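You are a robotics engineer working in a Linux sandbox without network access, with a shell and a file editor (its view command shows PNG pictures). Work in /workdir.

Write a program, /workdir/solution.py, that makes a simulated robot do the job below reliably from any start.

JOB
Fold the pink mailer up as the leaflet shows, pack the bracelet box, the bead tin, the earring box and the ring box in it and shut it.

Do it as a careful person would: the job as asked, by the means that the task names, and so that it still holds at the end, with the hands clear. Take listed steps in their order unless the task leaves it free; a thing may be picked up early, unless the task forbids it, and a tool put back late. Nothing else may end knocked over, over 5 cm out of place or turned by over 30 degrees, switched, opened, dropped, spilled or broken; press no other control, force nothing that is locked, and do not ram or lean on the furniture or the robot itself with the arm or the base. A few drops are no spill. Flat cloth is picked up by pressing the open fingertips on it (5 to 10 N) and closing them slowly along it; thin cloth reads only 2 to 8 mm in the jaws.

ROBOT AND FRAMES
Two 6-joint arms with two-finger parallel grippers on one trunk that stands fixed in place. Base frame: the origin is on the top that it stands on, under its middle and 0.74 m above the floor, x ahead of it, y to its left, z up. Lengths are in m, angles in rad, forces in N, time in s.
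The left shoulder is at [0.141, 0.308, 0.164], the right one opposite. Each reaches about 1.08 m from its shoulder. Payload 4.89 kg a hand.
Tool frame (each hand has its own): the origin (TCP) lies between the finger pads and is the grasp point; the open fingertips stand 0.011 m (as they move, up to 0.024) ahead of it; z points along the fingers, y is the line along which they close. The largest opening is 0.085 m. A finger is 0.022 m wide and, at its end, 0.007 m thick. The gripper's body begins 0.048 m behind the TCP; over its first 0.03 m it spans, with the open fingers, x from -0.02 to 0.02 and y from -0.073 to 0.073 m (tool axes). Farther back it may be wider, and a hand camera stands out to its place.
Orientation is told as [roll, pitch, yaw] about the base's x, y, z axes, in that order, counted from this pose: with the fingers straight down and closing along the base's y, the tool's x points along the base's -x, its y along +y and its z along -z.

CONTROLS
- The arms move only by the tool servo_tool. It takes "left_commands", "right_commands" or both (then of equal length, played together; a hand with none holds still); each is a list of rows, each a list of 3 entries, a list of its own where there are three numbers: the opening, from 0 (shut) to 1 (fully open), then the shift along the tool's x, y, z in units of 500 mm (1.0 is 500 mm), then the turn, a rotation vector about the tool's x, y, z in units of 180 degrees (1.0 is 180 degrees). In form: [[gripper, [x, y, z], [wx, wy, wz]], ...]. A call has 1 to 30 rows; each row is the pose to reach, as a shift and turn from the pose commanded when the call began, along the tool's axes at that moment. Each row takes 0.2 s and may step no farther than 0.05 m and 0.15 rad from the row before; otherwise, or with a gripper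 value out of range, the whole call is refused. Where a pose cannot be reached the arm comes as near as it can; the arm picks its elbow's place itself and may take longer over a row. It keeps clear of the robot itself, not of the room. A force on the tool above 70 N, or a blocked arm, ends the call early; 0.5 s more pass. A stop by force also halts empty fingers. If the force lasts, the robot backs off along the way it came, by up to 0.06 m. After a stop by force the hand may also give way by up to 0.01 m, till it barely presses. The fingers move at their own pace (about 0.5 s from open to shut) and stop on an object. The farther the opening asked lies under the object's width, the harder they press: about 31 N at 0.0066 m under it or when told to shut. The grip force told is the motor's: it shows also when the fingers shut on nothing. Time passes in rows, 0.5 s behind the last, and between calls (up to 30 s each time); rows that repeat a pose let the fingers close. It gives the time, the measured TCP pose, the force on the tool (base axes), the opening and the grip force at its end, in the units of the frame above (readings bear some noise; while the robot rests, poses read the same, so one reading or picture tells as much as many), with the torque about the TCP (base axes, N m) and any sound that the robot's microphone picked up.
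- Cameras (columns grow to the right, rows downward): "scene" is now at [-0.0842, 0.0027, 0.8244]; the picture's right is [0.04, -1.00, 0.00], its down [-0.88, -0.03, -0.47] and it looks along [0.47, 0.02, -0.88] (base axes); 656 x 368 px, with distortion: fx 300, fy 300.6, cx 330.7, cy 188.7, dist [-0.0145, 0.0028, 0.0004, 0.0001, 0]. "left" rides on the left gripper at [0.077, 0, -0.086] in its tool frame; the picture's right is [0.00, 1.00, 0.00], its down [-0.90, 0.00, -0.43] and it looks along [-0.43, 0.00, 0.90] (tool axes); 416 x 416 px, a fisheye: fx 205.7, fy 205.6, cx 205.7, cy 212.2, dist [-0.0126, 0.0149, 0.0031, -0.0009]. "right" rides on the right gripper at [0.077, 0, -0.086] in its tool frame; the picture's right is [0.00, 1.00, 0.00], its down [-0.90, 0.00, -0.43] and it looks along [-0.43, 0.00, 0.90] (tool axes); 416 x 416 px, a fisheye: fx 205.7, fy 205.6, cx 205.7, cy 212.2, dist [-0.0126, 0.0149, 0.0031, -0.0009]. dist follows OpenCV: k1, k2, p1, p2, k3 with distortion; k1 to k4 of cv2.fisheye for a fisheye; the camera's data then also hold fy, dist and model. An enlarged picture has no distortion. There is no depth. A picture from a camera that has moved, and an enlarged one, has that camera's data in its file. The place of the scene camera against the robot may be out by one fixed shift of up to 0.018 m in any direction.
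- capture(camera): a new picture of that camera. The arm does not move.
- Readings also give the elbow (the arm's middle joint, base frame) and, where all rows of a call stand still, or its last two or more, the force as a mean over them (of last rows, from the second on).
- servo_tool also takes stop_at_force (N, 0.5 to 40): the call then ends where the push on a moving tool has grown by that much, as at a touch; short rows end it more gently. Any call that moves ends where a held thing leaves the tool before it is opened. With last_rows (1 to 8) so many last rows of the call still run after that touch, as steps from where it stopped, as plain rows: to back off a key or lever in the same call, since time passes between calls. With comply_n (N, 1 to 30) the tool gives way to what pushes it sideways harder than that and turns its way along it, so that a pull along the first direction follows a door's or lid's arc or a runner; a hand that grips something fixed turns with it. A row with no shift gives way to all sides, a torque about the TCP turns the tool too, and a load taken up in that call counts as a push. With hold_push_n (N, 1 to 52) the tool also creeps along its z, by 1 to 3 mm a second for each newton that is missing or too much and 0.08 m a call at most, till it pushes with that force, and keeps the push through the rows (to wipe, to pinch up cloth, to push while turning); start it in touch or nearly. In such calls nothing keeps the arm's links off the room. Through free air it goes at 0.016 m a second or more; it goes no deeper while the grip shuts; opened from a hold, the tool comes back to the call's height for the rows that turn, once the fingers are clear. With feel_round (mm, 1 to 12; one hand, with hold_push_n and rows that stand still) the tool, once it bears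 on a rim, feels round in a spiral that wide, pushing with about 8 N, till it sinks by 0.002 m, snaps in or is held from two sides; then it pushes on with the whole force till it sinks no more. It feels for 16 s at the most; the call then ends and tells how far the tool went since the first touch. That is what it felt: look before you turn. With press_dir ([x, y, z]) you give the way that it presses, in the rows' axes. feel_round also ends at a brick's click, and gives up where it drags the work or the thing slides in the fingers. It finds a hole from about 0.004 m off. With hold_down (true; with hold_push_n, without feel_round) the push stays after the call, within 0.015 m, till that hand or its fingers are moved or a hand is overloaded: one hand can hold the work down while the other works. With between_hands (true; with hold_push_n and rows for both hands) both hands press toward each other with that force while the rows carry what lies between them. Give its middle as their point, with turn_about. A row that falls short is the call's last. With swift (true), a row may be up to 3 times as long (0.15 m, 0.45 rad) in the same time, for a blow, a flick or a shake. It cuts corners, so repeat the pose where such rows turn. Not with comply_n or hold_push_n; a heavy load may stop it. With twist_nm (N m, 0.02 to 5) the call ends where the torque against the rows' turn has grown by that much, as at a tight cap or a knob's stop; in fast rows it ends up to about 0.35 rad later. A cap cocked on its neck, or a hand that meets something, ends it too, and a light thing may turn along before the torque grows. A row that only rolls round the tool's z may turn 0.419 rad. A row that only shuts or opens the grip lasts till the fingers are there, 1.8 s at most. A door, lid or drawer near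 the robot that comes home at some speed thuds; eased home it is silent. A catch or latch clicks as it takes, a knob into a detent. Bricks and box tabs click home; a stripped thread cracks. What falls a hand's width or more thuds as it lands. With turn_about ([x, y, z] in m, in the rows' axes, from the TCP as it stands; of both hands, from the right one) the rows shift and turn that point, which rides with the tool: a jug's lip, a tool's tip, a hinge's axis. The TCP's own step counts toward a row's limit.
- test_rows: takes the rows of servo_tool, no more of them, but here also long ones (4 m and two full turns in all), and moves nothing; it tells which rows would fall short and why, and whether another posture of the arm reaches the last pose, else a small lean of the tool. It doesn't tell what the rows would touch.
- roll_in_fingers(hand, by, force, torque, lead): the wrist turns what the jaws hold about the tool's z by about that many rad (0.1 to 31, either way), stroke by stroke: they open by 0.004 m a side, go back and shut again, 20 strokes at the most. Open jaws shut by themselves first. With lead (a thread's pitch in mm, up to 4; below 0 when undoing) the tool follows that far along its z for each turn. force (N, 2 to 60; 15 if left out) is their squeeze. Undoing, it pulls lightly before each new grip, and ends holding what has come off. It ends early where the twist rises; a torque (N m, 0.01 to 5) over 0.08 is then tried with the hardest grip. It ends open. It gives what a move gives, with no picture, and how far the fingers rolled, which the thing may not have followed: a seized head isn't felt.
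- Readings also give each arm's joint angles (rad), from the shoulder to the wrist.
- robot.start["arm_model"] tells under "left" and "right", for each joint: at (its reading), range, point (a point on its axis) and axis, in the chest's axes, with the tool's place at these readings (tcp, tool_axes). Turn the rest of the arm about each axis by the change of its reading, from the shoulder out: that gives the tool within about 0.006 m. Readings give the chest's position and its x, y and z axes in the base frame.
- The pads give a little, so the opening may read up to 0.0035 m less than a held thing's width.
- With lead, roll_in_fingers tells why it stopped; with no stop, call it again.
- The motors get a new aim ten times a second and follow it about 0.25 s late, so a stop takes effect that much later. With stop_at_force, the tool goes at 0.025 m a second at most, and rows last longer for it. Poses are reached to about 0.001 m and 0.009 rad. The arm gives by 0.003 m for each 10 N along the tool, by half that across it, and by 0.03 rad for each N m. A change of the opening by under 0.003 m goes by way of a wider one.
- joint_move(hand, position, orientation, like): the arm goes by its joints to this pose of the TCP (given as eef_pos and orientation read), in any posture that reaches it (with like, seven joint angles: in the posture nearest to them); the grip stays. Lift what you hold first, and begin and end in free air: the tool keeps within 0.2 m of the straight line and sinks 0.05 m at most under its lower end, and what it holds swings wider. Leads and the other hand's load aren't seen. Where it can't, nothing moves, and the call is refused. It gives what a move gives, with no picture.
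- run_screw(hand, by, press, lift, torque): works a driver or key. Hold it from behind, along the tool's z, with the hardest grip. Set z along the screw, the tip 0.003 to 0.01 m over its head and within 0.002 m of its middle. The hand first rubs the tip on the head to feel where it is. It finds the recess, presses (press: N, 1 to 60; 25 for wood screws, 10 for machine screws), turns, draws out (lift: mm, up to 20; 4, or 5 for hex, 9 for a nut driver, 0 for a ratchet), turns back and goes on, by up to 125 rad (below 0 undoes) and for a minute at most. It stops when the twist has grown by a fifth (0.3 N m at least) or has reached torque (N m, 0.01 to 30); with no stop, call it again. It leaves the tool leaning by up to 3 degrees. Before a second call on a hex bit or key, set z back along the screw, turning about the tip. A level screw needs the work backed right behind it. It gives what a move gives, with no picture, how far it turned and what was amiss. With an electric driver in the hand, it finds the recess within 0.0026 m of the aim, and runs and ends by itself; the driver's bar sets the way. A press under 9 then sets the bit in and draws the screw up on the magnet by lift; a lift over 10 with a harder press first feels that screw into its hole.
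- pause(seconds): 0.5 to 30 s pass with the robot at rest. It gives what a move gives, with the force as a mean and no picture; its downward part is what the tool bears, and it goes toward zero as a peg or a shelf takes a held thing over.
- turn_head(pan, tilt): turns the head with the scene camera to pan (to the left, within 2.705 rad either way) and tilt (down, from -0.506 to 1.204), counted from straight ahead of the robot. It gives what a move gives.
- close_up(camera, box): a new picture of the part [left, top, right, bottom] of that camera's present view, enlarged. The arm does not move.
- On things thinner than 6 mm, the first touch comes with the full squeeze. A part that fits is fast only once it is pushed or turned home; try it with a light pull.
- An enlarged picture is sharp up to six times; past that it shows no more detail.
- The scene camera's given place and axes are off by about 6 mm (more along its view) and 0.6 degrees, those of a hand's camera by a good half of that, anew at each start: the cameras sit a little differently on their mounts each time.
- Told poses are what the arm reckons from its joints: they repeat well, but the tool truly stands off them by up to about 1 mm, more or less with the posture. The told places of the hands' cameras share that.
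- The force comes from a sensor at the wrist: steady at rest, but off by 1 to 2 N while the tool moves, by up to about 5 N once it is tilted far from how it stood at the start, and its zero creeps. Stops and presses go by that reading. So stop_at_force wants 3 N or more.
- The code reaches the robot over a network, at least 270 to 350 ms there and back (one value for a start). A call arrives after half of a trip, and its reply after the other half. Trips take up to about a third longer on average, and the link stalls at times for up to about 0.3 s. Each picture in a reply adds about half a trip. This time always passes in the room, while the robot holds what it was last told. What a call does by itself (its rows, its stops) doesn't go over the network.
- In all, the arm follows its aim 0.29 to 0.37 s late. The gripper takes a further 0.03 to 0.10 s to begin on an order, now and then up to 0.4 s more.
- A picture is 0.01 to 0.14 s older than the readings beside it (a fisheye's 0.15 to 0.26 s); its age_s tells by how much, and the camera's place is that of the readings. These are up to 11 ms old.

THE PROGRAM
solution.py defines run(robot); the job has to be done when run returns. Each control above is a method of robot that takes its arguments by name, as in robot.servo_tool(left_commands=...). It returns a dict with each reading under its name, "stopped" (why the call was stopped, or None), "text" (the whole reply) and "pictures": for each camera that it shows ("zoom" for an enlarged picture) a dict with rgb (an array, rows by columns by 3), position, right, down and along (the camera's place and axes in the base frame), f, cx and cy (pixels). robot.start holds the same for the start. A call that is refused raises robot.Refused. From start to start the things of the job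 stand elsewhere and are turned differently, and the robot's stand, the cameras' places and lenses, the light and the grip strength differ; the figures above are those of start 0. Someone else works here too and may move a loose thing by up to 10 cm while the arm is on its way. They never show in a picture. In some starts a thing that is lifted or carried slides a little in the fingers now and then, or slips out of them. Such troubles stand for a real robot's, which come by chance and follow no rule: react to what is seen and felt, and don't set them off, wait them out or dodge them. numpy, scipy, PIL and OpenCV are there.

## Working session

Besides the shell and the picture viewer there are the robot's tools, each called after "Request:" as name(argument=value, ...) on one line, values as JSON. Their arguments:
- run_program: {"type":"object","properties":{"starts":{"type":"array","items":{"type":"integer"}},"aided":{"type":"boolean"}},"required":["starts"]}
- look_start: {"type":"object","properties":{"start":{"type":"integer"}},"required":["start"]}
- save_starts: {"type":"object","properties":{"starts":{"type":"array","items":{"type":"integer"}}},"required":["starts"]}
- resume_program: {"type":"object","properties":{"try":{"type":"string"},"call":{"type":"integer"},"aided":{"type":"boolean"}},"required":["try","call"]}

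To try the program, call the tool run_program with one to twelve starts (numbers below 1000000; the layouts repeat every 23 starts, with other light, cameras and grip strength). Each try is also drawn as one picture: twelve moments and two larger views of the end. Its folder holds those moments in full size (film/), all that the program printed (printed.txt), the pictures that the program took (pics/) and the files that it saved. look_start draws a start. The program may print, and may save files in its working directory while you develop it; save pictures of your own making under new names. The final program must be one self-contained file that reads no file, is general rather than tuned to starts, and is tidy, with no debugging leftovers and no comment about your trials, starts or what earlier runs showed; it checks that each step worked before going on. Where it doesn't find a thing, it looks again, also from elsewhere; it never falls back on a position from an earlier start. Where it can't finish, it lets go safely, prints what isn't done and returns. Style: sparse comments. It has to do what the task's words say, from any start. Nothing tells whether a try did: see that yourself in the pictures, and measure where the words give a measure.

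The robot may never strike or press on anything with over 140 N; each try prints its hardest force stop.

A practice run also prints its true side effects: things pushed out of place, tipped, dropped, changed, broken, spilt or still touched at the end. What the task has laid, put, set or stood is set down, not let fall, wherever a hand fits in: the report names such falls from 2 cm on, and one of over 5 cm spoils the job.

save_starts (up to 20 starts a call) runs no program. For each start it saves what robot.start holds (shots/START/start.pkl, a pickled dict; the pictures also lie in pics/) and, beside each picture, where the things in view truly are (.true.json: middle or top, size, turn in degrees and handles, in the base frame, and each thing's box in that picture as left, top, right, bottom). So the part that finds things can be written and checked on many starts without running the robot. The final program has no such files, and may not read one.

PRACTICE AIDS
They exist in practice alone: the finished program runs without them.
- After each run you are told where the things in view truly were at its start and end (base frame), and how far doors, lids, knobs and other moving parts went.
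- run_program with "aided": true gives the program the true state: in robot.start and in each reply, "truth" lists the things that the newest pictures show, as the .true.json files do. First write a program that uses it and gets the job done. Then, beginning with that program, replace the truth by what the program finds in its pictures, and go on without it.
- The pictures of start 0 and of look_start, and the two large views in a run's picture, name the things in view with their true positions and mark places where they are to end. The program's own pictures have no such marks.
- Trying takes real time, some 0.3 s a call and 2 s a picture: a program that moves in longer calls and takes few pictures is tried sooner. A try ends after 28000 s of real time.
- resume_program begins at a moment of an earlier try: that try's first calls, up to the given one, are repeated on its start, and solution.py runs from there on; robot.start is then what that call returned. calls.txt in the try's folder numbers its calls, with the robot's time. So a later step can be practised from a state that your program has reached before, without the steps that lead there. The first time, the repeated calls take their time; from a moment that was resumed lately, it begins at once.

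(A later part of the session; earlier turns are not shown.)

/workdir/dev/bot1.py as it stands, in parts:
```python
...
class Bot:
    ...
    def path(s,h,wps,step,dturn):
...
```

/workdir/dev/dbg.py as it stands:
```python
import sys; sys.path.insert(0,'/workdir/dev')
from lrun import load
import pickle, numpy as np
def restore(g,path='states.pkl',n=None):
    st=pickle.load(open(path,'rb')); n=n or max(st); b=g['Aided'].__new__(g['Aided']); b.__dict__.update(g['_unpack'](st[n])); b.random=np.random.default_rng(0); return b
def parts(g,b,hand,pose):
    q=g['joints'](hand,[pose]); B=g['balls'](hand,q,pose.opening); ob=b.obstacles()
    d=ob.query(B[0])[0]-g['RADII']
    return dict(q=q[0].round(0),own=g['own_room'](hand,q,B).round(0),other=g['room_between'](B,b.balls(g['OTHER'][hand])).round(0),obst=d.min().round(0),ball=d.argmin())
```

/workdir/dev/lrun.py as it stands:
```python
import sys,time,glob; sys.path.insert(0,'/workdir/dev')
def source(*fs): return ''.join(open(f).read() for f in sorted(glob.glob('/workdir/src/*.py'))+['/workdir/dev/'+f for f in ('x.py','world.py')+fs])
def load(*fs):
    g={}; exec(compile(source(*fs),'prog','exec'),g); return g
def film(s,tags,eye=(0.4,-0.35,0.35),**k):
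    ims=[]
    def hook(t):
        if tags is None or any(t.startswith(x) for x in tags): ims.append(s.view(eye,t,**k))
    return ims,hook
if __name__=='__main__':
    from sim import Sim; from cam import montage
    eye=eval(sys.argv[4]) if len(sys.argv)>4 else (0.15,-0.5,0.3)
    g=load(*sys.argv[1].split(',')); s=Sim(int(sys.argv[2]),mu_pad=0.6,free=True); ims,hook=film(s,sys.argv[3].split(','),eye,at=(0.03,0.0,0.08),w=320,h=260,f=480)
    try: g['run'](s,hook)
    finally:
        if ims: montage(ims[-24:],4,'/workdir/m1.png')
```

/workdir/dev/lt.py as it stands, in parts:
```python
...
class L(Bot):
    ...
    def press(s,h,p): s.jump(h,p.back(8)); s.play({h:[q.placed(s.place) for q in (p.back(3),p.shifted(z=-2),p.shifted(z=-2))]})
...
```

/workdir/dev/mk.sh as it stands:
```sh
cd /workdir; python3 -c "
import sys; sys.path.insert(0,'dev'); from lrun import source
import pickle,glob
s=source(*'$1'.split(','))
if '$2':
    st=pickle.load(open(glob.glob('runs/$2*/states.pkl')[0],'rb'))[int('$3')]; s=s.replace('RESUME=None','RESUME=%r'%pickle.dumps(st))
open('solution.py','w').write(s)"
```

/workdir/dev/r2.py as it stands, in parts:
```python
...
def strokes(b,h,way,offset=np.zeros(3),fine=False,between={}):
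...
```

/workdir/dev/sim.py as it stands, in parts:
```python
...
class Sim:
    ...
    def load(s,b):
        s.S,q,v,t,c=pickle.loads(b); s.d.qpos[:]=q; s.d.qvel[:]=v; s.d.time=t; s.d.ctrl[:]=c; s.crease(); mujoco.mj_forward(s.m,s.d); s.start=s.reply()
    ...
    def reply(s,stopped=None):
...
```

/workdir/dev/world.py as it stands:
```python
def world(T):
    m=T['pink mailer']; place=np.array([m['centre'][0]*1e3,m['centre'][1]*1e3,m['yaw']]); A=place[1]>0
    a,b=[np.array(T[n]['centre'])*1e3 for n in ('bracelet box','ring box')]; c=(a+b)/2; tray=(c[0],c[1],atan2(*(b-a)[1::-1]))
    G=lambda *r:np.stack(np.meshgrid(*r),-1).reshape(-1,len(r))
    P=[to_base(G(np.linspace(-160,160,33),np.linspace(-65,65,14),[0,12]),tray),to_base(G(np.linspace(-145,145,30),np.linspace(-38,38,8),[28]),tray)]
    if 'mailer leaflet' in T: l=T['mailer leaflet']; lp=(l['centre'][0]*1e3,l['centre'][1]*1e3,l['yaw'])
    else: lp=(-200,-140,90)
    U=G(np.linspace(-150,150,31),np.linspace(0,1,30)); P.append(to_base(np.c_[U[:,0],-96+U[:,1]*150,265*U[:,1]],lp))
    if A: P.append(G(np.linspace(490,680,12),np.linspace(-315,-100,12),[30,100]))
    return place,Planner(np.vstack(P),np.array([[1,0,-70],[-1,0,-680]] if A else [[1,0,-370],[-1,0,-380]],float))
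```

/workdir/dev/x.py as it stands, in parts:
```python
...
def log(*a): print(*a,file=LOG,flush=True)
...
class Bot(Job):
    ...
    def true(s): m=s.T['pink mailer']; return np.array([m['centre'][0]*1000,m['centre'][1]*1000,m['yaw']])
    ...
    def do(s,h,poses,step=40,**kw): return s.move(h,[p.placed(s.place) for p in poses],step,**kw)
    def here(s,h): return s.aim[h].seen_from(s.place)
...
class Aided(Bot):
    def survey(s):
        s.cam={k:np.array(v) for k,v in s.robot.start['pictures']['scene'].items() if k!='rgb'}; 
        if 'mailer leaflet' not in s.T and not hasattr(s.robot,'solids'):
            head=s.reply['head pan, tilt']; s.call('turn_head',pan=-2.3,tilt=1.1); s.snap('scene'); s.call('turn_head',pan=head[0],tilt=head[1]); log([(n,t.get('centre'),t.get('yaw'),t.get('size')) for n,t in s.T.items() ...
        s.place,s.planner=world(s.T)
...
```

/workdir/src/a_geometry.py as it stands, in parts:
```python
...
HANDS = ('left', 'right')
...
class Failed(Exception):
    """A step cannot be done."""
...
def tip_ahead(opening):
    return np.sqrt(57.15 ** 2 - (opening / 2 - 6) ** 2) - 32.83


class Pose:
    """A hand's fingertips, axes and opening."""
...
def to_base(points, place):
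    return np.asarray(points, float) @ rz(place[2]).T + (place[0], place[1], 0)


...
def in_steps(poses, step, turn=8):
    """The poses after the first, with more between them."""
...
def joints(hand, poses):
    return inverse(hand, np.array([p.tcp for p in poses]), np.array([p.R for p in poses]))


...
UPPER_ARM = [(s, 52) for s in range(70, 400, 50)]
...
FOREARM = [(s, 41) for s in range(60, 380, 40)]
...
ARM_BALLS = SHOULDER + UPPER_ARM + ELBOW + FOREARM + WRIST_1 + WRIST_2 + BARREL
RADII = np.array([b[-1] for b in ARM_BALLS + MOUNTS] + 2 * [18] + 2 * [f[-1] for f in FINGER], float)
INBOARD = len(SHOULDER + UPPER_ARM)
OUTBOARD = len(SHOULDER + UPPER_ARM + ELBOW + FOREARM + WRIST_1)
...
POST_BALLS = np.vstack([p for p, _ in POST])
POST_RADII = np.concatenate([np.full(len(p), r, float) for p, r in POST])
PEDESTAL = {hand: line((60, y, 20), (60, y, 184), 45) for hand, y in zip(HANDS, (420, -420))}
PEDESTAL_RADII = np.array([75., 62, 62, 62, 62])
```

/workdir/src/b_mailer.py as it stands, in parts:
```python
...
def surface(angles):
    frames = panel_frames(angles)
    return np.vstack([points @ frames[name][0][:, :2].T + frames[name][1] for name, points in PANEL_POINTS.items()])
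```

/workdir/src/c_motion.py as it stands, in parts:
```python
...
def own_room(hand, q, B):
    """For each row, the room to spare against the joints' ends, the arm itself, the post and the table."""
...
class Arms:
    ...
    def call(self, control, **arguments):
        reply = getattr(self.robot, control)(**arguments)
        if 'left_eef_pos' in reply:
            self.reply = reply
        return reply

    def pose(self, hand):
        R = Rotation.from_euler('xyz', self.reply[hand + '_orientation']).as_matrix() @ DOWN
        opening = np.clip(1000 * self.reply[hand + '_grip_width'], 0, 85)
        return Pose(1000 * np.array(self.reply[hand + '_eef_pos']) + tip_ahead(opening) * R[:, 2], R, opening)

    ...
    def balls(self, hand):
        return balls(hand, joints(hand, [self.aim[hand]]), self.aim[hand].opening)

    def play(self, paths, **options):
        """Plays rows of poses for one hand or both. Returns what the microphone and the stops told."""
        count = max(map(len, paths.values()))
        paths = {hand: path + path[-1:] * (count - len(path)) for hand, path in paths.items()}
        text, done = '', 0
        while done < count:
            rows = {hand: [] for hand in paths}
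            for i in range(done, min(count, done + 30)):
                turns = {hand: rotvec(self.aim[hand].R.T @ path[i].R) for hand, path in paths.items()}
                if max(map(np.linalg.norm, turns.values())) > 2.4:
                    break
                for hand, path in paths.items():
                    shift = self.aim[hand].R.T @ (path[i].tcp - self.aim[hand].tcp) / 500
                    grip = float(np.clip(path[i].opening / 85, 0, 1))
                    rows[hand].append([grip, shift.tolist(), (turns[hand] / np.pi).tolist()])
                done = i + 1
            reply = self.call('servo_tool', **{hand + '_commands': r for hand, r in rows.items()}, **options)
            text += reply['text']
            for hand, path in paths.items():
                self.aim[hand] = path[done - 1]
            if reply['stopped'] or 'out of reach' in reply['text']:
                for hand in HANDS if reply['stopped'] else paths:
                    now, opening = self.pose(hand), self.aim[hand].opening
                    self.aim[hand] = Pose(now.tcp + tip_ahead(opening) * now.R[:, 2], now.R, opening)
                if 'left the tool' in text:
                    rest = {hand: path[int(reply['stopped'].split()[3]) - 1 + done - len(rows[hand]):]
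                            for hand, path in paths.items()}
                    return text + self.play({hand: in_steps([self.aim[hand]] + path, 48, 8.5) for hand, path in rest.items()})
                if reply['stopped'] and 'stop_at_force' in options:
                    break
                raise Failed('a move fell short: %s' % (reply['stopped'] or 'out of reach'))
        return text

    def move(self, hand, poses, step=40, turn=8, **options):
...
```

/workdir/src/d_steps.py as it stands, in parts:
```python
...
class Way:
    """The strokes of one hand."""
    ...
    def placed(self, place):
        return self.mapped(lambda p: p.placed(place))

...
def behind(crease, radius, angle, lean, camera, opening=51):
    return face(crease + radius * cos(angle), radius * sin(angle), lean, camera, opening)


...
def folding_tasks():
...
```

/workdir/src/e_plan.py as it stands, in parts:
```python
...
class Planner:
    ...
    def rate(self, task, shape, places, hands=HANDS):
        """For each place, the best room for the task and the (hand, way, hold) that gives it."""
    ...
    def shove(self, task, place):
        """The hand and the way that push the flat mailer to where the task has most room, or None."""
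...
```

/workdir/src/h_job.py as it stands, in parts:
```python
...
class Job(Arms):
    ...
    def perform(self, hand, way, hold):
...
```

```bash
cd /workdir && sed -n 4,12p runs/022_start58/log.txt | cut -c1-200; sed -n 4,6p runs/022_start12/log.txt | cut -c1-200; cat > /tmp/a.py <<'EOF'
from dbg import *
g=load(); globals().update({k:v for k,v in g.items() if k[0]!='_'})
names=['sh']*3+['up']*len(UPPER_ARM)+['el']*3+['fo']*len(FOREARM)+['w1']*5+['w2']*3+['ba']*6+['mount']*5+['kn']*2+['fi']*6
for run,n,h in (('022_start12',44,'right'),('022_start12',45,'right'),('022_start12',46,'right'),('022_start7',59,'left'),('022_start7',60,'left'),('022_start7',61,'left')):
    b=restore(g,'runs/%s/states.pkl'%run,n); p=b.pose(h); q=joints(h,[p]); B=balls(h,q,0)[0]
    card=cKDTree(to_base(surface(b.angles),b.true())); d=card.query(B)[0]-RADII; e=b.planner.tree.query(B)[0]-RADII
    k=len(ARM_BALLS)
    print(run,n,q.round(),'card',[(names[i],int(d[i])) for i in np.argsort(d[:k])[:3]],'things',[(names[i],int(e[i])) for i in np.argsort(e)[:2]], 'low',(B[:k,2]-RADII[:k]).min().round())
    print('    forearm end',B[OUTBOARD-5].round(),'wrist',B[OUTBOARD+3].round(), b.angles['back'],b.angles['lid'])
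for run,n,h in (('022_start6',15,'left'),('022_start13',15,'left')):
    b=restore(g,'runs/%s/states.pkl'%run,n); p=b.pose(h); q=joints(h,[p]); B=balls(h,q,p.opening)[0]
    for nm,(C,r) in dict(inb=(B[:INBOARD],RADII[:INBOARD]),ped=(PEDESTAL[h],PEDESTAL_RADII),post=(POST_BALLS,POST_RADII)).items():
        D=np.linalg.norm(B[:,None]-C,axis=-1)-RADII[:,None]-r
        if nm!='post': D[:OUTBOARD-5]=999
        i,j=np.unravel_index(D.argmin(),D.shape); print(run,q.round(),nm,names[i],i,j,D.min().round(1),B[i].round())
EOF
dev/py /tmp/a.py; cat dev/cal.py
```

```text
4 hold_down t12/13 [0 0 1 0]  | r[-0.2 40.9  8.1] F[ 0.3 -0.7  1. ] w0
5 hold_down t13/15 [0 0 1 0]  | r[ 0.1 40.9  2.1] F[-2.3  2.4 15.2] w0
6 follow t14/19 [0 0 1 0]  | l[  -0.1 -116.5    5.6] F[0.  0.2 0.1] w52
7 feel_table t17/23 [0 0 1 0]  | l[   0.1 -116.7    2.5] F[2.5 1.5 9.4] w52
9 feel_edge t19/30 [0 0 1 0]  | l[   0.8 -133.5    1.9] F[0.1 0.4 0.4] w51
    > stopped in row 3 (left hand): the held thing left the tool; the commanded pose is now the measured one
9 feel_edge t19/30 [0 0 1 0]  | l[   0.8 -133.5    1.9] F[0.1 0.4 0.4] w51
10 feel_edge t21/32 [0 0 1 0]  | l[   0.6 -132.6    1.8] F[ 0.2  0.7 -0.1] w51
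11 feel_edge t22/34 [0 0 1 0]  | l[   0.6 -131.5    1.7] F[0.  0.  0.3] w51
4 hold_down t11/13 [0 0 1 0]  | r[-0.5 40.8  7.6] F[ 0.1 -0.   0.6] w0
5 hold_down t13/15 [0 0 1 0]  | r[-0.1 40.5  2. ] F[-2.7  1.9 14.1] w0
6 follow t14/20 [0 0 1 0]  | l[   1.5 -115.6    4.7] F[ 0.2 -0.1 -0.1] w51
022_start12 44 [[ 90.  -9. 148. 140. 118.  -3.]] card [('ba', 47), ('ba', 66), ('ba', 91)] things [('sh', 93), ('kn', 103)] low 102.0
    forearm end [  74. -227.  290.] wrist [ -81. -127.  310.] 39.6 0.2
022_start12 45 [[ 80.  24. 155. 193. 138. -19.]] card [('w1', 18), ('ba', 28), ('w1', 29)] things [('sh', 72), ('w2', 87)] low 57.0
    forearm end [ 105. -246.  161.] wrist [ -38. -125.  198.] 48.9 0.4
022_start12 46 [[ 57.  22. 154. 206. 125. -45.]] card [('ba', 71), ('ba', 89), ('w1', 99)] things [('sh', 54), ('sh', 90)] low 78.0
    forearm end [ 171. -273.  165.] wrist [  81. -120.  229.] 138.2 -47.4
022_start7 59 [[102.  -1. 136. 122. 115.  27.]] card [('ba', 47), ('ba', 66), ('sh', 90)] things [('fi', 236), ('fi', 239)] low 102.0
    forearm end [ 15. 153. 314.] wrist [-159.   87.  310.] 39.5 0.2
022_start7 60 [[ 95.  12. 145. 137. 137.  26.]] card [('ba', 13), ('ba', 17), ('ba', 18)] things [('mount', 184), ('fi', 194)] low 57.0
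    forearm end [ 51. 178. 219.] wrist [-119.   94.  197.] 53.8 -7.0
022_start7 61 [[ 76.  15. 153. 166. 142.  -1.]] card [('ba', -11), ('ba', -7), ('ba', 14)] things [('mount', 155), ('fi', 157)] low 62.0
    forearm end [119. 237. 191.] wrist [-15. 100. 200.] 142.0 -95.7
022_start6 [[ 76. -26. 159. 133.  90.  81.]] inb w2 26 3 29.0 [-50. 309. 280.]
022_start6 [[ 76. -26. 159. 133.  90.  81.]] ped w1 21 4 37.1 [ 98. 324. 280.]
022_start6 [[ 76. -26. 159. 133.  90.  81.]] post kn 41 2 83.8 [-15. 138.  92.]
022_start13 [[ 89. -18. 159. 140.  90.  85.]] inb w2 26 3 26.8 [-72. 323. 265.]
022_start13 [[ 89. -18. 159. 140.  90.  85.]] ped w1 21 4 37.8 [ 76. 305. 265.]
022_start13 [[ 89. -18. 159. 140.  90.  85.]] post kn 41 2 104.2 [-71. 149.  78.]
import pickle
def run(robot):
    rng=np.random.default_rng(0); out=[]; r=robot.start
    def cur(h): return np.array(r[h+'_eef_pos'])*1000,Rotation.from_euler('xyz',r[h+'_orientation']).as_matrix()@DOWN
    def rows(h,P):
        p,R=cur(h); return [[0.0,(R.T@(q.tcp-p)/500).tolist(),(rotvec(R.T@q.R)/np.pi).tolist()] for q in P]
    def now(h): p,R=cur(h); return inverse(h,p[None],R[None])[0]
    def goto(h,P):
        nonlocal r
        a=now(h); b=joints(h,[P])[0]; L=forward(h,np.linspace(a,b,41)[1:],0)
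        for i in range(0,40,20): r=robot.servo_tool(**{h+'_commands':rows(h,L[i:i+20])})
    def parts(h,q):
        B=balls(h,q,0); o=balls(OTHER[h],now(OTHER[h])[None],0)
        return np.stack([gaps(B[:,OUTBOARD-5:],RADII[OUTBOARD-5:],B[:,:INBOARD],RADII[:INBOARD]),gaps(B[:,OUTBOARD-5:],RADII[OUTBOARD-5:],PEDESTAL[h],PEDESTAL_RADII),gaps(B,RADII,POST_BALLS,POST_RADII),gaps(B,RADII,o,RADII)],-1)
    def probe(h,k,n):
        done=0
        while done<n:
            P=Pose((rng.uniform(-100,420),rng.uniform(-400,100) if k<3 else rng.uniform(-300,100),rng.uniform(0,120)),tool(rng.uniform(0,360),rng.choice([0,25,45]),rng.uniform(0,360)),0)
            q=joints(h,[P])
            if not ((q>JOINT_MIN+2)&(q<JOINT_MAX-1)).all(): continue
            g=parts(h,q)[0]
            if not (-8<g[k]<45 and g.argmin()==k): continue
            Q=np.linspace(now(h),q[0],13)[1:]
            if parts(h,Q).min()<g[k]-1: continue
            try: t=robot.test_rows(**{h+'_commands':rows(h,forward(h,Q,0))})['text']
            except robot.Refused as e: t='refused '+str(e)
            out.append((h,k,q[0],now(OTHER[h]),g,t)); done+=1
    goto('right',Pose((400,-330,300),tool(180)))
    probe('right',0,50); probe('right',2,50)
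    goto('left',Pose((400,250,300),tool(180)))
    probe('left',2,50)
    goto('right',Pose((250,-160,20),tool(180)))
    probe('left',3,80)
    pickle.dump(out,open('cal.pkl','wb'))
```

View /workdir/runs/022_start7/film.png

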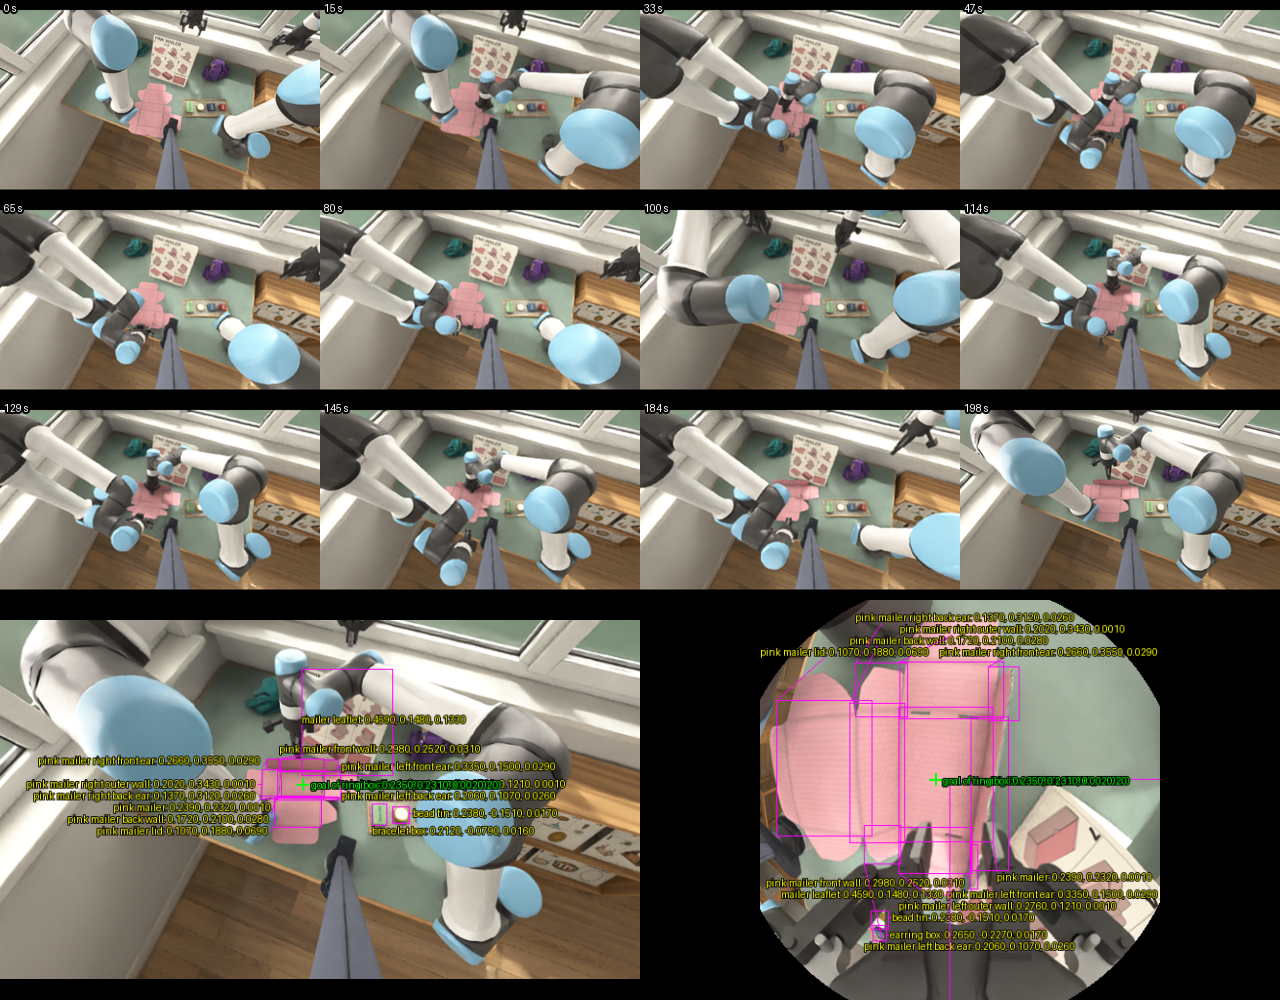

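```bash
cd /workdir
python3 - <<'EOF'
p='/workdir/src/c_motion.py'; s=open(p).read()
a=s.index("            if reply['stopped'] or 'out of reach'"); b=s.index("        return text\n")
s=s[:a]+'''            if reply['stopped'] or 'out of reach' in reply['text']:
                meant = dict(self.aim)
                for hand in HANDS if reply['stopped'] else paths:
                    now, opening = self.pose(hand), self.aim[hand].opening
                    self.aim[hand] = Pose(now.tcp + tip_ahead(opening) * now.R[:, 2], now.R, opening)
                if 'left the tool' in reply['text']:
                    first += int(reply['stopped'].split()[3]) - 1
                    rest = {hand: paths[hand][first:] if hand in paths else [meant[hand]] for hand in HANDS}
                    return text + self.play({hand: in_steps([self.aim[hand]] + rest[hand], 48, 8.5) for hand in HANDS})
                if reply['stopped'] and 'stop_at_force' in options:
                    break
                raise Failed('a move fell short: %s' % (reply['stopped'] or 'out of reach'))
'''+s[b:]
s=s.replace("            rows = {hand: [] for hand in paths}\n            for i in range(done, min(count, done + 30)):","            rows, first = {hand: [] for hand in paths}, done\n            for i in range(first, min(count, first + 30)):")
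open(p,'w').write(s)
EOF
cat > dev/v.py <<'EOF'
import os
def variant(default):
    d=os.path.basename(os.getcwd())
    return int(d.split('start')[1].split('_')[0]) if 'start' in d else int(os.environ.get('V',default))
EOF
cat > dev/r3.py <<'EOF'
def script(b):
    V=variant(12); b.survey(); t=folding_tasks()[0]
    h,way,hold=b.planner.rate(t,{},b.place[None])[1][0]; way=Way(*way.strokes[:3]); cam=0 if way.poses[-1].R[1,0]>0 else 180
    keep=b.let_go; b.let_go=lambda *a:None
    b.perform(h,way,hold); top=b.here(h); cam=[c for c in (0,180) if np.abs(behind(56,50,62,27,c).placed((0,0,-90)).R-top.R).max()<.3][0]
    def at(a,r=48): return behind(56,r,a,25,cam).placed((0,0,-90))
    def cycle(a,wait,r=48):
        b.do(h,[at(x,r) for x in (70,90,a-12,a)],10); m=b.angles['front']
        if wait: b.call('pause',seconds=wait)
        b.do(h,[at(x,r) for x in (a-12,90,70,45)],12); r1=b.angles['front']; b.call('pause',seconds=3); log('CYCLE',a,wait,r,'max',m,'rest',r1,b.angles['front'])
    for c in {12:[(118,0),(118,0),(118,10),(118,30),(138,0),(138,10),(138,30)],35:[(138,20),(138,0,34),(138,0,24)]}[V]: cycle(*c)
EOF
dev/mk.sh v.py,r3.py; dev/py dev/lrun.py v.py,r3.py 12 none; grep -A12 "CYCLE\|Trace" log.txt | tail -8
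```

```text
  File "prog", line 924, in perform
  File "prog", line 832, in reach
  File "prog", line 442, in travel
  File "prog", line 1004, in play
  File "prog", line 1015, in show
  File "prog", line 1006, in keep
AttributeError: Can't get local object 'script.<locals>.<lambda>'
```

```bash
cd /workdir && sed -i "s/    keep=b.let_go; b.let_go=lambda \*a:None/    Job.let_go=lambda *a:None/" dev/r3.py && dev/mk.sh v.py,r3.py; dev/py dev/lrun.py v.py,r3.py 12 none; grep "CYCLE\|Trace\|Err" log.txt | tail -8
```

```text
CYCLE 118 0 48 max 117.00263154750738 rest 59.99016992903841 59.98444986382665
CYCLE 118 0 48 max 116.72388763665121 rest 59.990013417028855 59.98445751623626
CYCLE 118 10 48 max 116.43860211307475 rest 59.989800644303074 59.98443593728043
CYCLE 118 30 48 max 116.03832927504878 rest 59.98959988393453 59.98442278553095
CYCLE 138 0 48 max 135.53388906874858 rest 70.7073866244114 70.70446583699166
CYCLE 138 10 48 max 135.24962196263883 rest 70.70721741007463 70.70445359392664
CYCLE 138 30 48 max 134.85061284684218 rest 70.70709456018248 70.70445445967799
```

Request:
run_program(starts=[12,35], aided=true)

```text
start 12: the program ran to its end; ended at 176 s after 39 calls; force stops 0; side effects: order box is still touched; picture: runs/023_start12/film.png
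truly, at the start (base frame, m): pink mailer middle [0.247, -0.132, 0.001], turned 93.0 degrees; bracelet box middle [0.273, 0.222, 0.016], turned -104.0 degrees; pink mailer inside top [0.243, -0.133, 0.002], turned 93.0 degrees; bead tin middle [0.198, 0.238, 0.017], turned -107.0 degrees; earring box middle [0.12, 0.255, 0.017], turned -98.0 degrees; ring box middle [0.042, 0.273, 0.017], turned -106.0 degrees; pink mailer right front ear middle [0.327, -0.02, 0.001], turned to -0.0 degrees (shut 90.0, open 0.0); pink mailer front wall middle [0.334, -0.128, 0.001], turned to 0.0 degrees (shut 90.0, open 0.0); pink mailer right outer wall middle [0.242, -0.016, 0.001], turned to -0.0 degrees (shut 90.0, open 0.0); pink mailer right wall top middle [0.24, 0.018, 0.001], turned to 0.0 degrees (shut 90.0, open 0.0); pink mailer left front ear middle [0.338, -0.236, 0.001], turned to -0.0 degrees (shut 90.0, open 0.0); pink mailer right inner wall middle [0.239, 0.051, 0.001], turned to 0.0 degrees (shut 90.0, open 0.0); pink mailer left outer wall middle [0.253, -0.249, 0.001], turned to -0.0 degrees (shut 90.0, open 0.0); pink mailer right back ear middle [0.157, -0.028, 0.001], turned to 0.0 degrees (shut 90.0, open 0.0); pink mailer back wall middle [0.16, -0.137, 0.001], turned to -0.0 degrees (shut 90.0, open 0.0); pink mailer left wall top middle [0.255, -0.283, 0.001], turned to 0.0 degrees (shut 90.0, open 0.0)
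truly, at the end (base frame, m): pink mailer middle [0.247, -0.132, 0.001], turned 92.0 degrees; bracelet box middle [0.273, 0.222, 0.016], turned -104.0 degrees; bead tin middle [0.198, 0.238, 0.017], turned -107.0 degrees; earring box middle [0.12, 0.255, 0.017], turned -98.0 degrees; ring box middle [0.042, 0.273, 0.017], turned -106.0 degrees; pink mailer front wall middle [0.307, -0.129, 0.031], turned to 83.0 degrees (shut 90.0, open 0.0); pink mailer back wall middle [0.16, -0.136, 0.001], turned to 0.0 degrees (shut 90.0, open 0.0); pink mailer right front ear middle [0.303, -0.021, 0.03], turned to -1.0 degrees (shut 90.0, open 0.0); pink mailer right back ear middle [0.157, -0.028, 0.001], turned to 0.1 degrees (shut 90.0, open 0.0); pink mailer left back ear middle [0.167, -0.244, 0.001], turned to 0.0 degrees (shut 90.0, open 0.0); pink mailer left front ear middle [0.312, -0.237, 0.03], turned to -1.0 degrees (shut 90.0, open 0.0); pink mailer right outer wall middle [0.242, -0.015, 0.001], turned to 0.0 degrees (shut 90.0, open 0.0); pink mailer left outer wall middle [0.252, -0.249, 0.001], turned to 0.0 degrees (shut 90.0, open 0.0); pink mailer lid middle [0.075, -0.14, 0.001], turned to -0.0 degrees (shut 90.0, open 0.0); pink mailer right wall top middle [0.241, 0.018, 0.001], turned to -0.0 degrees (shut 90.0, open 0.0); pink mailer left wall top middle [0.254, -0.282, 0.001], turned to -0.0 degrees (shut 90.0, open 0.0)
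truly, parts that move: pink mailer right front ear turns from 90 (shut) to 0 (open) degrees: -0 at the start, -3.9 to -0 on the way, -1 at the end; pink mailer front wall turns from 90 (shut) to 0 (open) degrees: 0 at the start, 0 to 139.5 on the way, 83 at the end; pink mailer right outer wall turns from 90 (shut) to 0 (open) degrees: -0 at the start, -0 to 0.1 on the way, 0 at the end; pink mailer right wall top turns from 90 (shut) to 0 (open) degrees: 0 at the start, 0 to 0 on the way, -0 at the end; pink mailer left front ear turns from 90 (shut) to 0 (open) degrees: -0 at the start, -3.9 to -0 on the way, -1 at the end; pink mailer right inner wall turns from 90 (shut) to 0 (open) degrees: 0 at the start, 0 to 0 on the way, 0 at the end; pink mailer left outer wall turns from 90 (shut) to 0 (open) degrees: -0 at the start, -0 to 0.1 on the way, 0 at the end; pink mailer right back ear turns from 90 (shut) to 0 (open) degrees: 0 at the start, 0 to 0.1 on the way, 0.1 at the end

start 35: the program ran to its end; ended at 75 s after 24 calls; force stops 0; side effects: order box is still touched; picture: runs/023_start35/film.png
truly, at the start (base frame, m): pink mailer middle [0.247, -0.132, 0.001], turned 93.0 degrees; bracelet box middle [0.273, 0.222, 0.016], turned -104.0 degrees; pink mailer inside top [0.243, -0.133, 0.002], turned 93.0 degrees; bead tin middle [0.198, 0.238, 0.017], turned -107.0 degrees; earring box middle [0.12, 0.255, 0.017], turned -98.0 degrees; ring box middle [0.042, 0.273, 0.017], turned -106.0 degrees; pink mailer right front ear middle [0.327, -0.02, 0.001], turned to -0.0 degrees (shut 90.0, open 0.0); pink mailer front wall middle [0.334, -0.128, 0.001], turned to 0.0 degrees (shut 90.0, open 0.0); pink mailer left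 front ear middle [0.338, -0.236, 0.001], turned to -0.0 degrees (shut 90.0, open 0.0); pink mailer right outer wall middle [0.242, -0.016, 0.001], turned to -0.0 degrees (shut 90.0, open 0.0); pink mailer right wall top middle [0.24, 0.018, 0.001], turned to 0.0 degrees (shut 90.0, open 0.0); pink mailer right inner wall middle [0.239, 0.051, 0.001], turned to 0.0 degrees (shut 90.0, open 0.0)
truly, at the end (base frame, m): pink mailer middle [0.248, -0.132, 0.001], turned 93.0 degrees; bracelet box middle [0.273, 0.222, 0.016], turned -104.0 degrees; bead tin middle [0.198, 0.238, 0.017], turned -107.0 degrees; earring box middle [0.12, 0.255, 0.017], turned -98.0 degrees; ring box middle [0.042, 0.273, 0.017], turned -106.0 degrees; pink mailer front wall middle [0.307, -0.129, 0.031], turned to 82.8 degrees (shut 90.0, open 0.0); pink mailer back wall middle [0.161, -0.136, 0.001], turned to 0.0 degrees (shut 90.0, open 0.0); pink mailer right front ear middle [0.303, -0.021, 0.03], turned to -1.3 degrees (shut 90.0, open 0.0); pink mailer left front ear middle [0.313, -0.237, 0.03], turned to -1.3 degrees (shut 90.0, open 0.0); pink mailer left back ear middle [0.167, -0.244, 0.001], turned to 0.0 degrees (shut 90.0, open 0.0); pink mailer right back ear middle [0.157, -0.028, 0.001], turned to 0.1 degrees (shut 90.0, open 0.0); pink mailer left outer wall middle [0.253, -0.248, 0.001], turned to 0.0 degrees (shut 90.0, open 0.0); pink mailer right outer wall middle [0.242, -0.015, 0.001], turned to 0.0 degrees (shut 90.0, open 0.0); pink mailer lid middle [0.075, -0.14, 0.001], turned to -0.0 degrees (shut 90.0, open 0.0); pink mailer left wall top middle [0.255, -0.282, 0.001], turned to -0.0 degrees (shut 90.0, open 0.0); pink mailer right wall top middle [0.24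, 0.019, 0.001], turned to -0.0 degrees (shut 90.0, open 0.0)
truly, parts that move: pink mailer right front ear turns from 90 (shut) to 0 (open) degrees: -0 at the start, -3.2 to -0 on the way, -1.3 at the end; pink mailer front wall turns from 90 (shut) to 0 (open) degrees: 0 at the start, 0 to 139.1 on the way, 82.8 at the end; pink mailer left front ear turns from 90 (shut) to 0 (open) degrees: -0 at the start, -3.2 to -0 on the way, -1.3 at the end; pink mailer right outer wall turns from 90 (shut) to 0 (open) degrees: -0 at the start, -0 to 0.1 on the way, 0 at the end; pink mailer right wall top turns from 90 (shut) to 0 (open) degrees: 0 at the start, 0 to 0 on the way, -0 at the end; pink mailer right inner wall turns from 90 (shut) to 0 (open) degrees: 0 at the start, 0 to 0 on the way, 0 at the end; pink mailer back wall turns from 90 (shut) to 0 (open) degrees: -0 at the start, -0 to 0.9 on the way, 0 at the end; pink mailer right back ear turns from 90 (shut) to 0 (open) degrees: 0 at the start, 0 to 0.1 on the way, 0.1 at the end
```

```bash
cd /workdir; for s in 12 35; do grep -v "travel\|feel_edge" runs/023_start$s/log.txt | cut -c1-160 | tail -n +7; done
```

```text
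15 do t31/46 [0 0 2 -1]1 fw=119 | l[  0.9 -42.9  37.9] F[-0.  -2.1  0.4] w51
16 do t33/49 [0 0 1 -1] bw=0 fw=60 | l[  0.5 -99.7  28.6] F[0.1 0.2 0.4] w51
CYCLE 118 0 48 max 119.3 rest 60.0 60.0
18 do t40/59 [0 0 1 -1] fw=119 | l[  0.3 -43.1  38. ] F[ 0.3 -2.6  0.8] w51
19 do t42/64 [0 0 1 -1] fw=63 | l[  0.3 -99.3  28.4] F[-0.5  0.2  0.5] w51
CYCLE 118 0 48 max 119.1 rest 63.3 63.2
21 do t49/74 [0 0 1 -1] fw=119 | l[  1.  -43.4  37.5] F[-1.  -2.7  0.8] w51
23 do t62/91 [0 0 1 -1] fw=70 | l[  0.6 -98.8  29.1] F[-0.3 -0.3  0.9] w51
CYCLE 118 10 48 max 119.2 rest 70.2 70.2
25 do t68/102 [0 0 1 -1] fw=119 | l[  0.5 -43.7  37.4] F[-0.  -2.4  1. ] w51
27 do t102/147 [0 0 1 -1] fw=70 | l[  0.4 -99.1  29.1] F[0.  0.1 1.3] w51
CYCLE 118 30 48 max 119.3 rest 70.2 70.2
29 do t108/159 [0 0 1 0] fw=139 lfe=-2 rfe=-2 | l[  0.8 -30.7  27.7] F[-1.3 -4.   2.4] w51
30 do t111/162 [0 0 1 0] fw=75 | l[  0.5 -99.7  28.8] F[-0.7 -0.3  1.4] w51
CYCLE 138 0 48 max 139.0 rest 75.4 75.4
32 do t118/173 [0 0 1 0] fw=139 | l[  0.9 -30.2  27.6] F[ 0.3 -2.4  2.8] w51
34 do t131/191 [0 0 1 -1] fw=83 | l[  0.5 -99.   29.1] F[-0.5  0.5  0.2] w51
CYCLE 138 10 48 max 139.1 rest 82.9 82.8
36 do t138/199 [0 0 1 -1] fw=139 | l[  0.9 -30.5  27.5] F[ 0.3 -3.3  2.4] w52
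38 do t172/238 [0 0 1 -1] fw=83 | l[  0.7 -98.9  29.2] F[-1.  -0.4  0.9] w51
CYCLE 138 30 48 max 139.3 rest 83.0 83.0
15 do t31/45 [0 0 1 0] fw=139 lfe=-2 rfe=-2 | l[  0.2 -30.9  27.8] F[-1.  -2.9  1.7] w52
17 do t54/77 [0 0 1 0] fw=83 | l[   0.6 -100.    29.4] F[-0.7  0.4  0.1] w51
CYCLE 138 20 48 max 138.7 rest 82.8 82.8
19 do t61/87 [0 0 1 0] fw=138 | l[  0.4 -41.6  19.2] F[ 0.4 -3.5  1.1] w52
20 do t63/91 [0 0 1 0] fw=83 | l[  0.1 -89.9  19.6] F[-0.7  0.5  0.2] w51
CYCLE 138 0 34 max 138.0 rest 82.8 82.8
22 do t69/101 [0 0 1 0] fw=138 | l[  0.3 -49.5  12.5] F[-1.1 -4.7  1.5] w52
23 do t71/106 [0 0 1 0] fw=83 | l[  0.5 -82.8  12.4] F[-0.6  0.1  0.3] w51
CYCLE 138 0 24 max 138.1 rest 82.8 82.8
```

```bash
cd /workdir
cat > /tmp/a.py <<'EOF'
from dbg import *
g=load(); globals().update({k:v for k,v in g.items() if k[0]!='_'})
T=folding_tasks()
for run in ('022_start6','022_start13','022_start7'):
    b=restore(g,'runs/%s/states.pkl'%run,12); p0=restore(g,'runs/%s/states.pkl'%run,3).place
    print(run,p0,b.place,b.planner.shove(T[0],p0)[2])
    for pl in (b.planner.shove(T[0],p0)[2],b.place):
        room,ch=b.planner.rate(T[0],{},pl[None]); h,way,hold=ch[0]; print(room,h,T[0].ways.index(way),T[0].holds.index(hold))
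        P=[p.placed(pl) for p in way.poses]; q=joints(h,P); B=balls(h,q,51); print(own_room(h,q,B).round())
EOF
dev/py /tmp/a.py
```

```text
022_start6 [ 98. 136. -87.] [ 97. 196. -88.] [ 94.9 195.9 -87. ]
[9.7] left 0 0
[ 34.  -8.  -8.  -8. -20. -32. -32. -33. -34. -34.  -3.   9.  23.  36.  44.  44.  44.  40.  25.   9.  -4. -13.  27.  62.]
[11.3] left 0 0
[ 32. -10. -10. -10. -22. -34. -34. -36. -36. -36.  -5.   6.  19.  32.  40.  40.  40.  36.  22.   6.  -8. -16.  24.  62.]
022_start13 [ 44. 156. -96.] [ 48. 190. -96.] [ 47.8 191.8 -96. ]
[14.1] left 0 0
[ 38.  -3.  -2.  -2. -14. -26. -26. -28. -28. -28.   4.  17.  31.  45.  53.  53.  53.  49.  34.  17.   4.  -5.  35.  62.]
[12.4] left 0 0
[ 38.  -2.  -1.  -1. -13. -25. -25. -27. -27. -27.   5.  18.  32.  46.  54.  54.  54.  50.  34.  18.   5.  -4.  36.  62.]
022_start7 [ 43. 153. -78.] [ 30. 211. -78.] [ 30.5 211.7 -78. ]
[19.] left 4 2
[47. 32. 31. 31. 35. 26. 26. 24. 24. 24. 33. 34. 35. 36. 36. 36. 37. 35. 40. 42. 38. 44. 44. 54.]
[18.5] left 4 2
[46. 31. 31. 31. 35. 27. 27. 25. 24. 24. 33. 34. 35. 36. 36. 36. 36. 35. 39. 42. 37. 44. 44. 54.]
```

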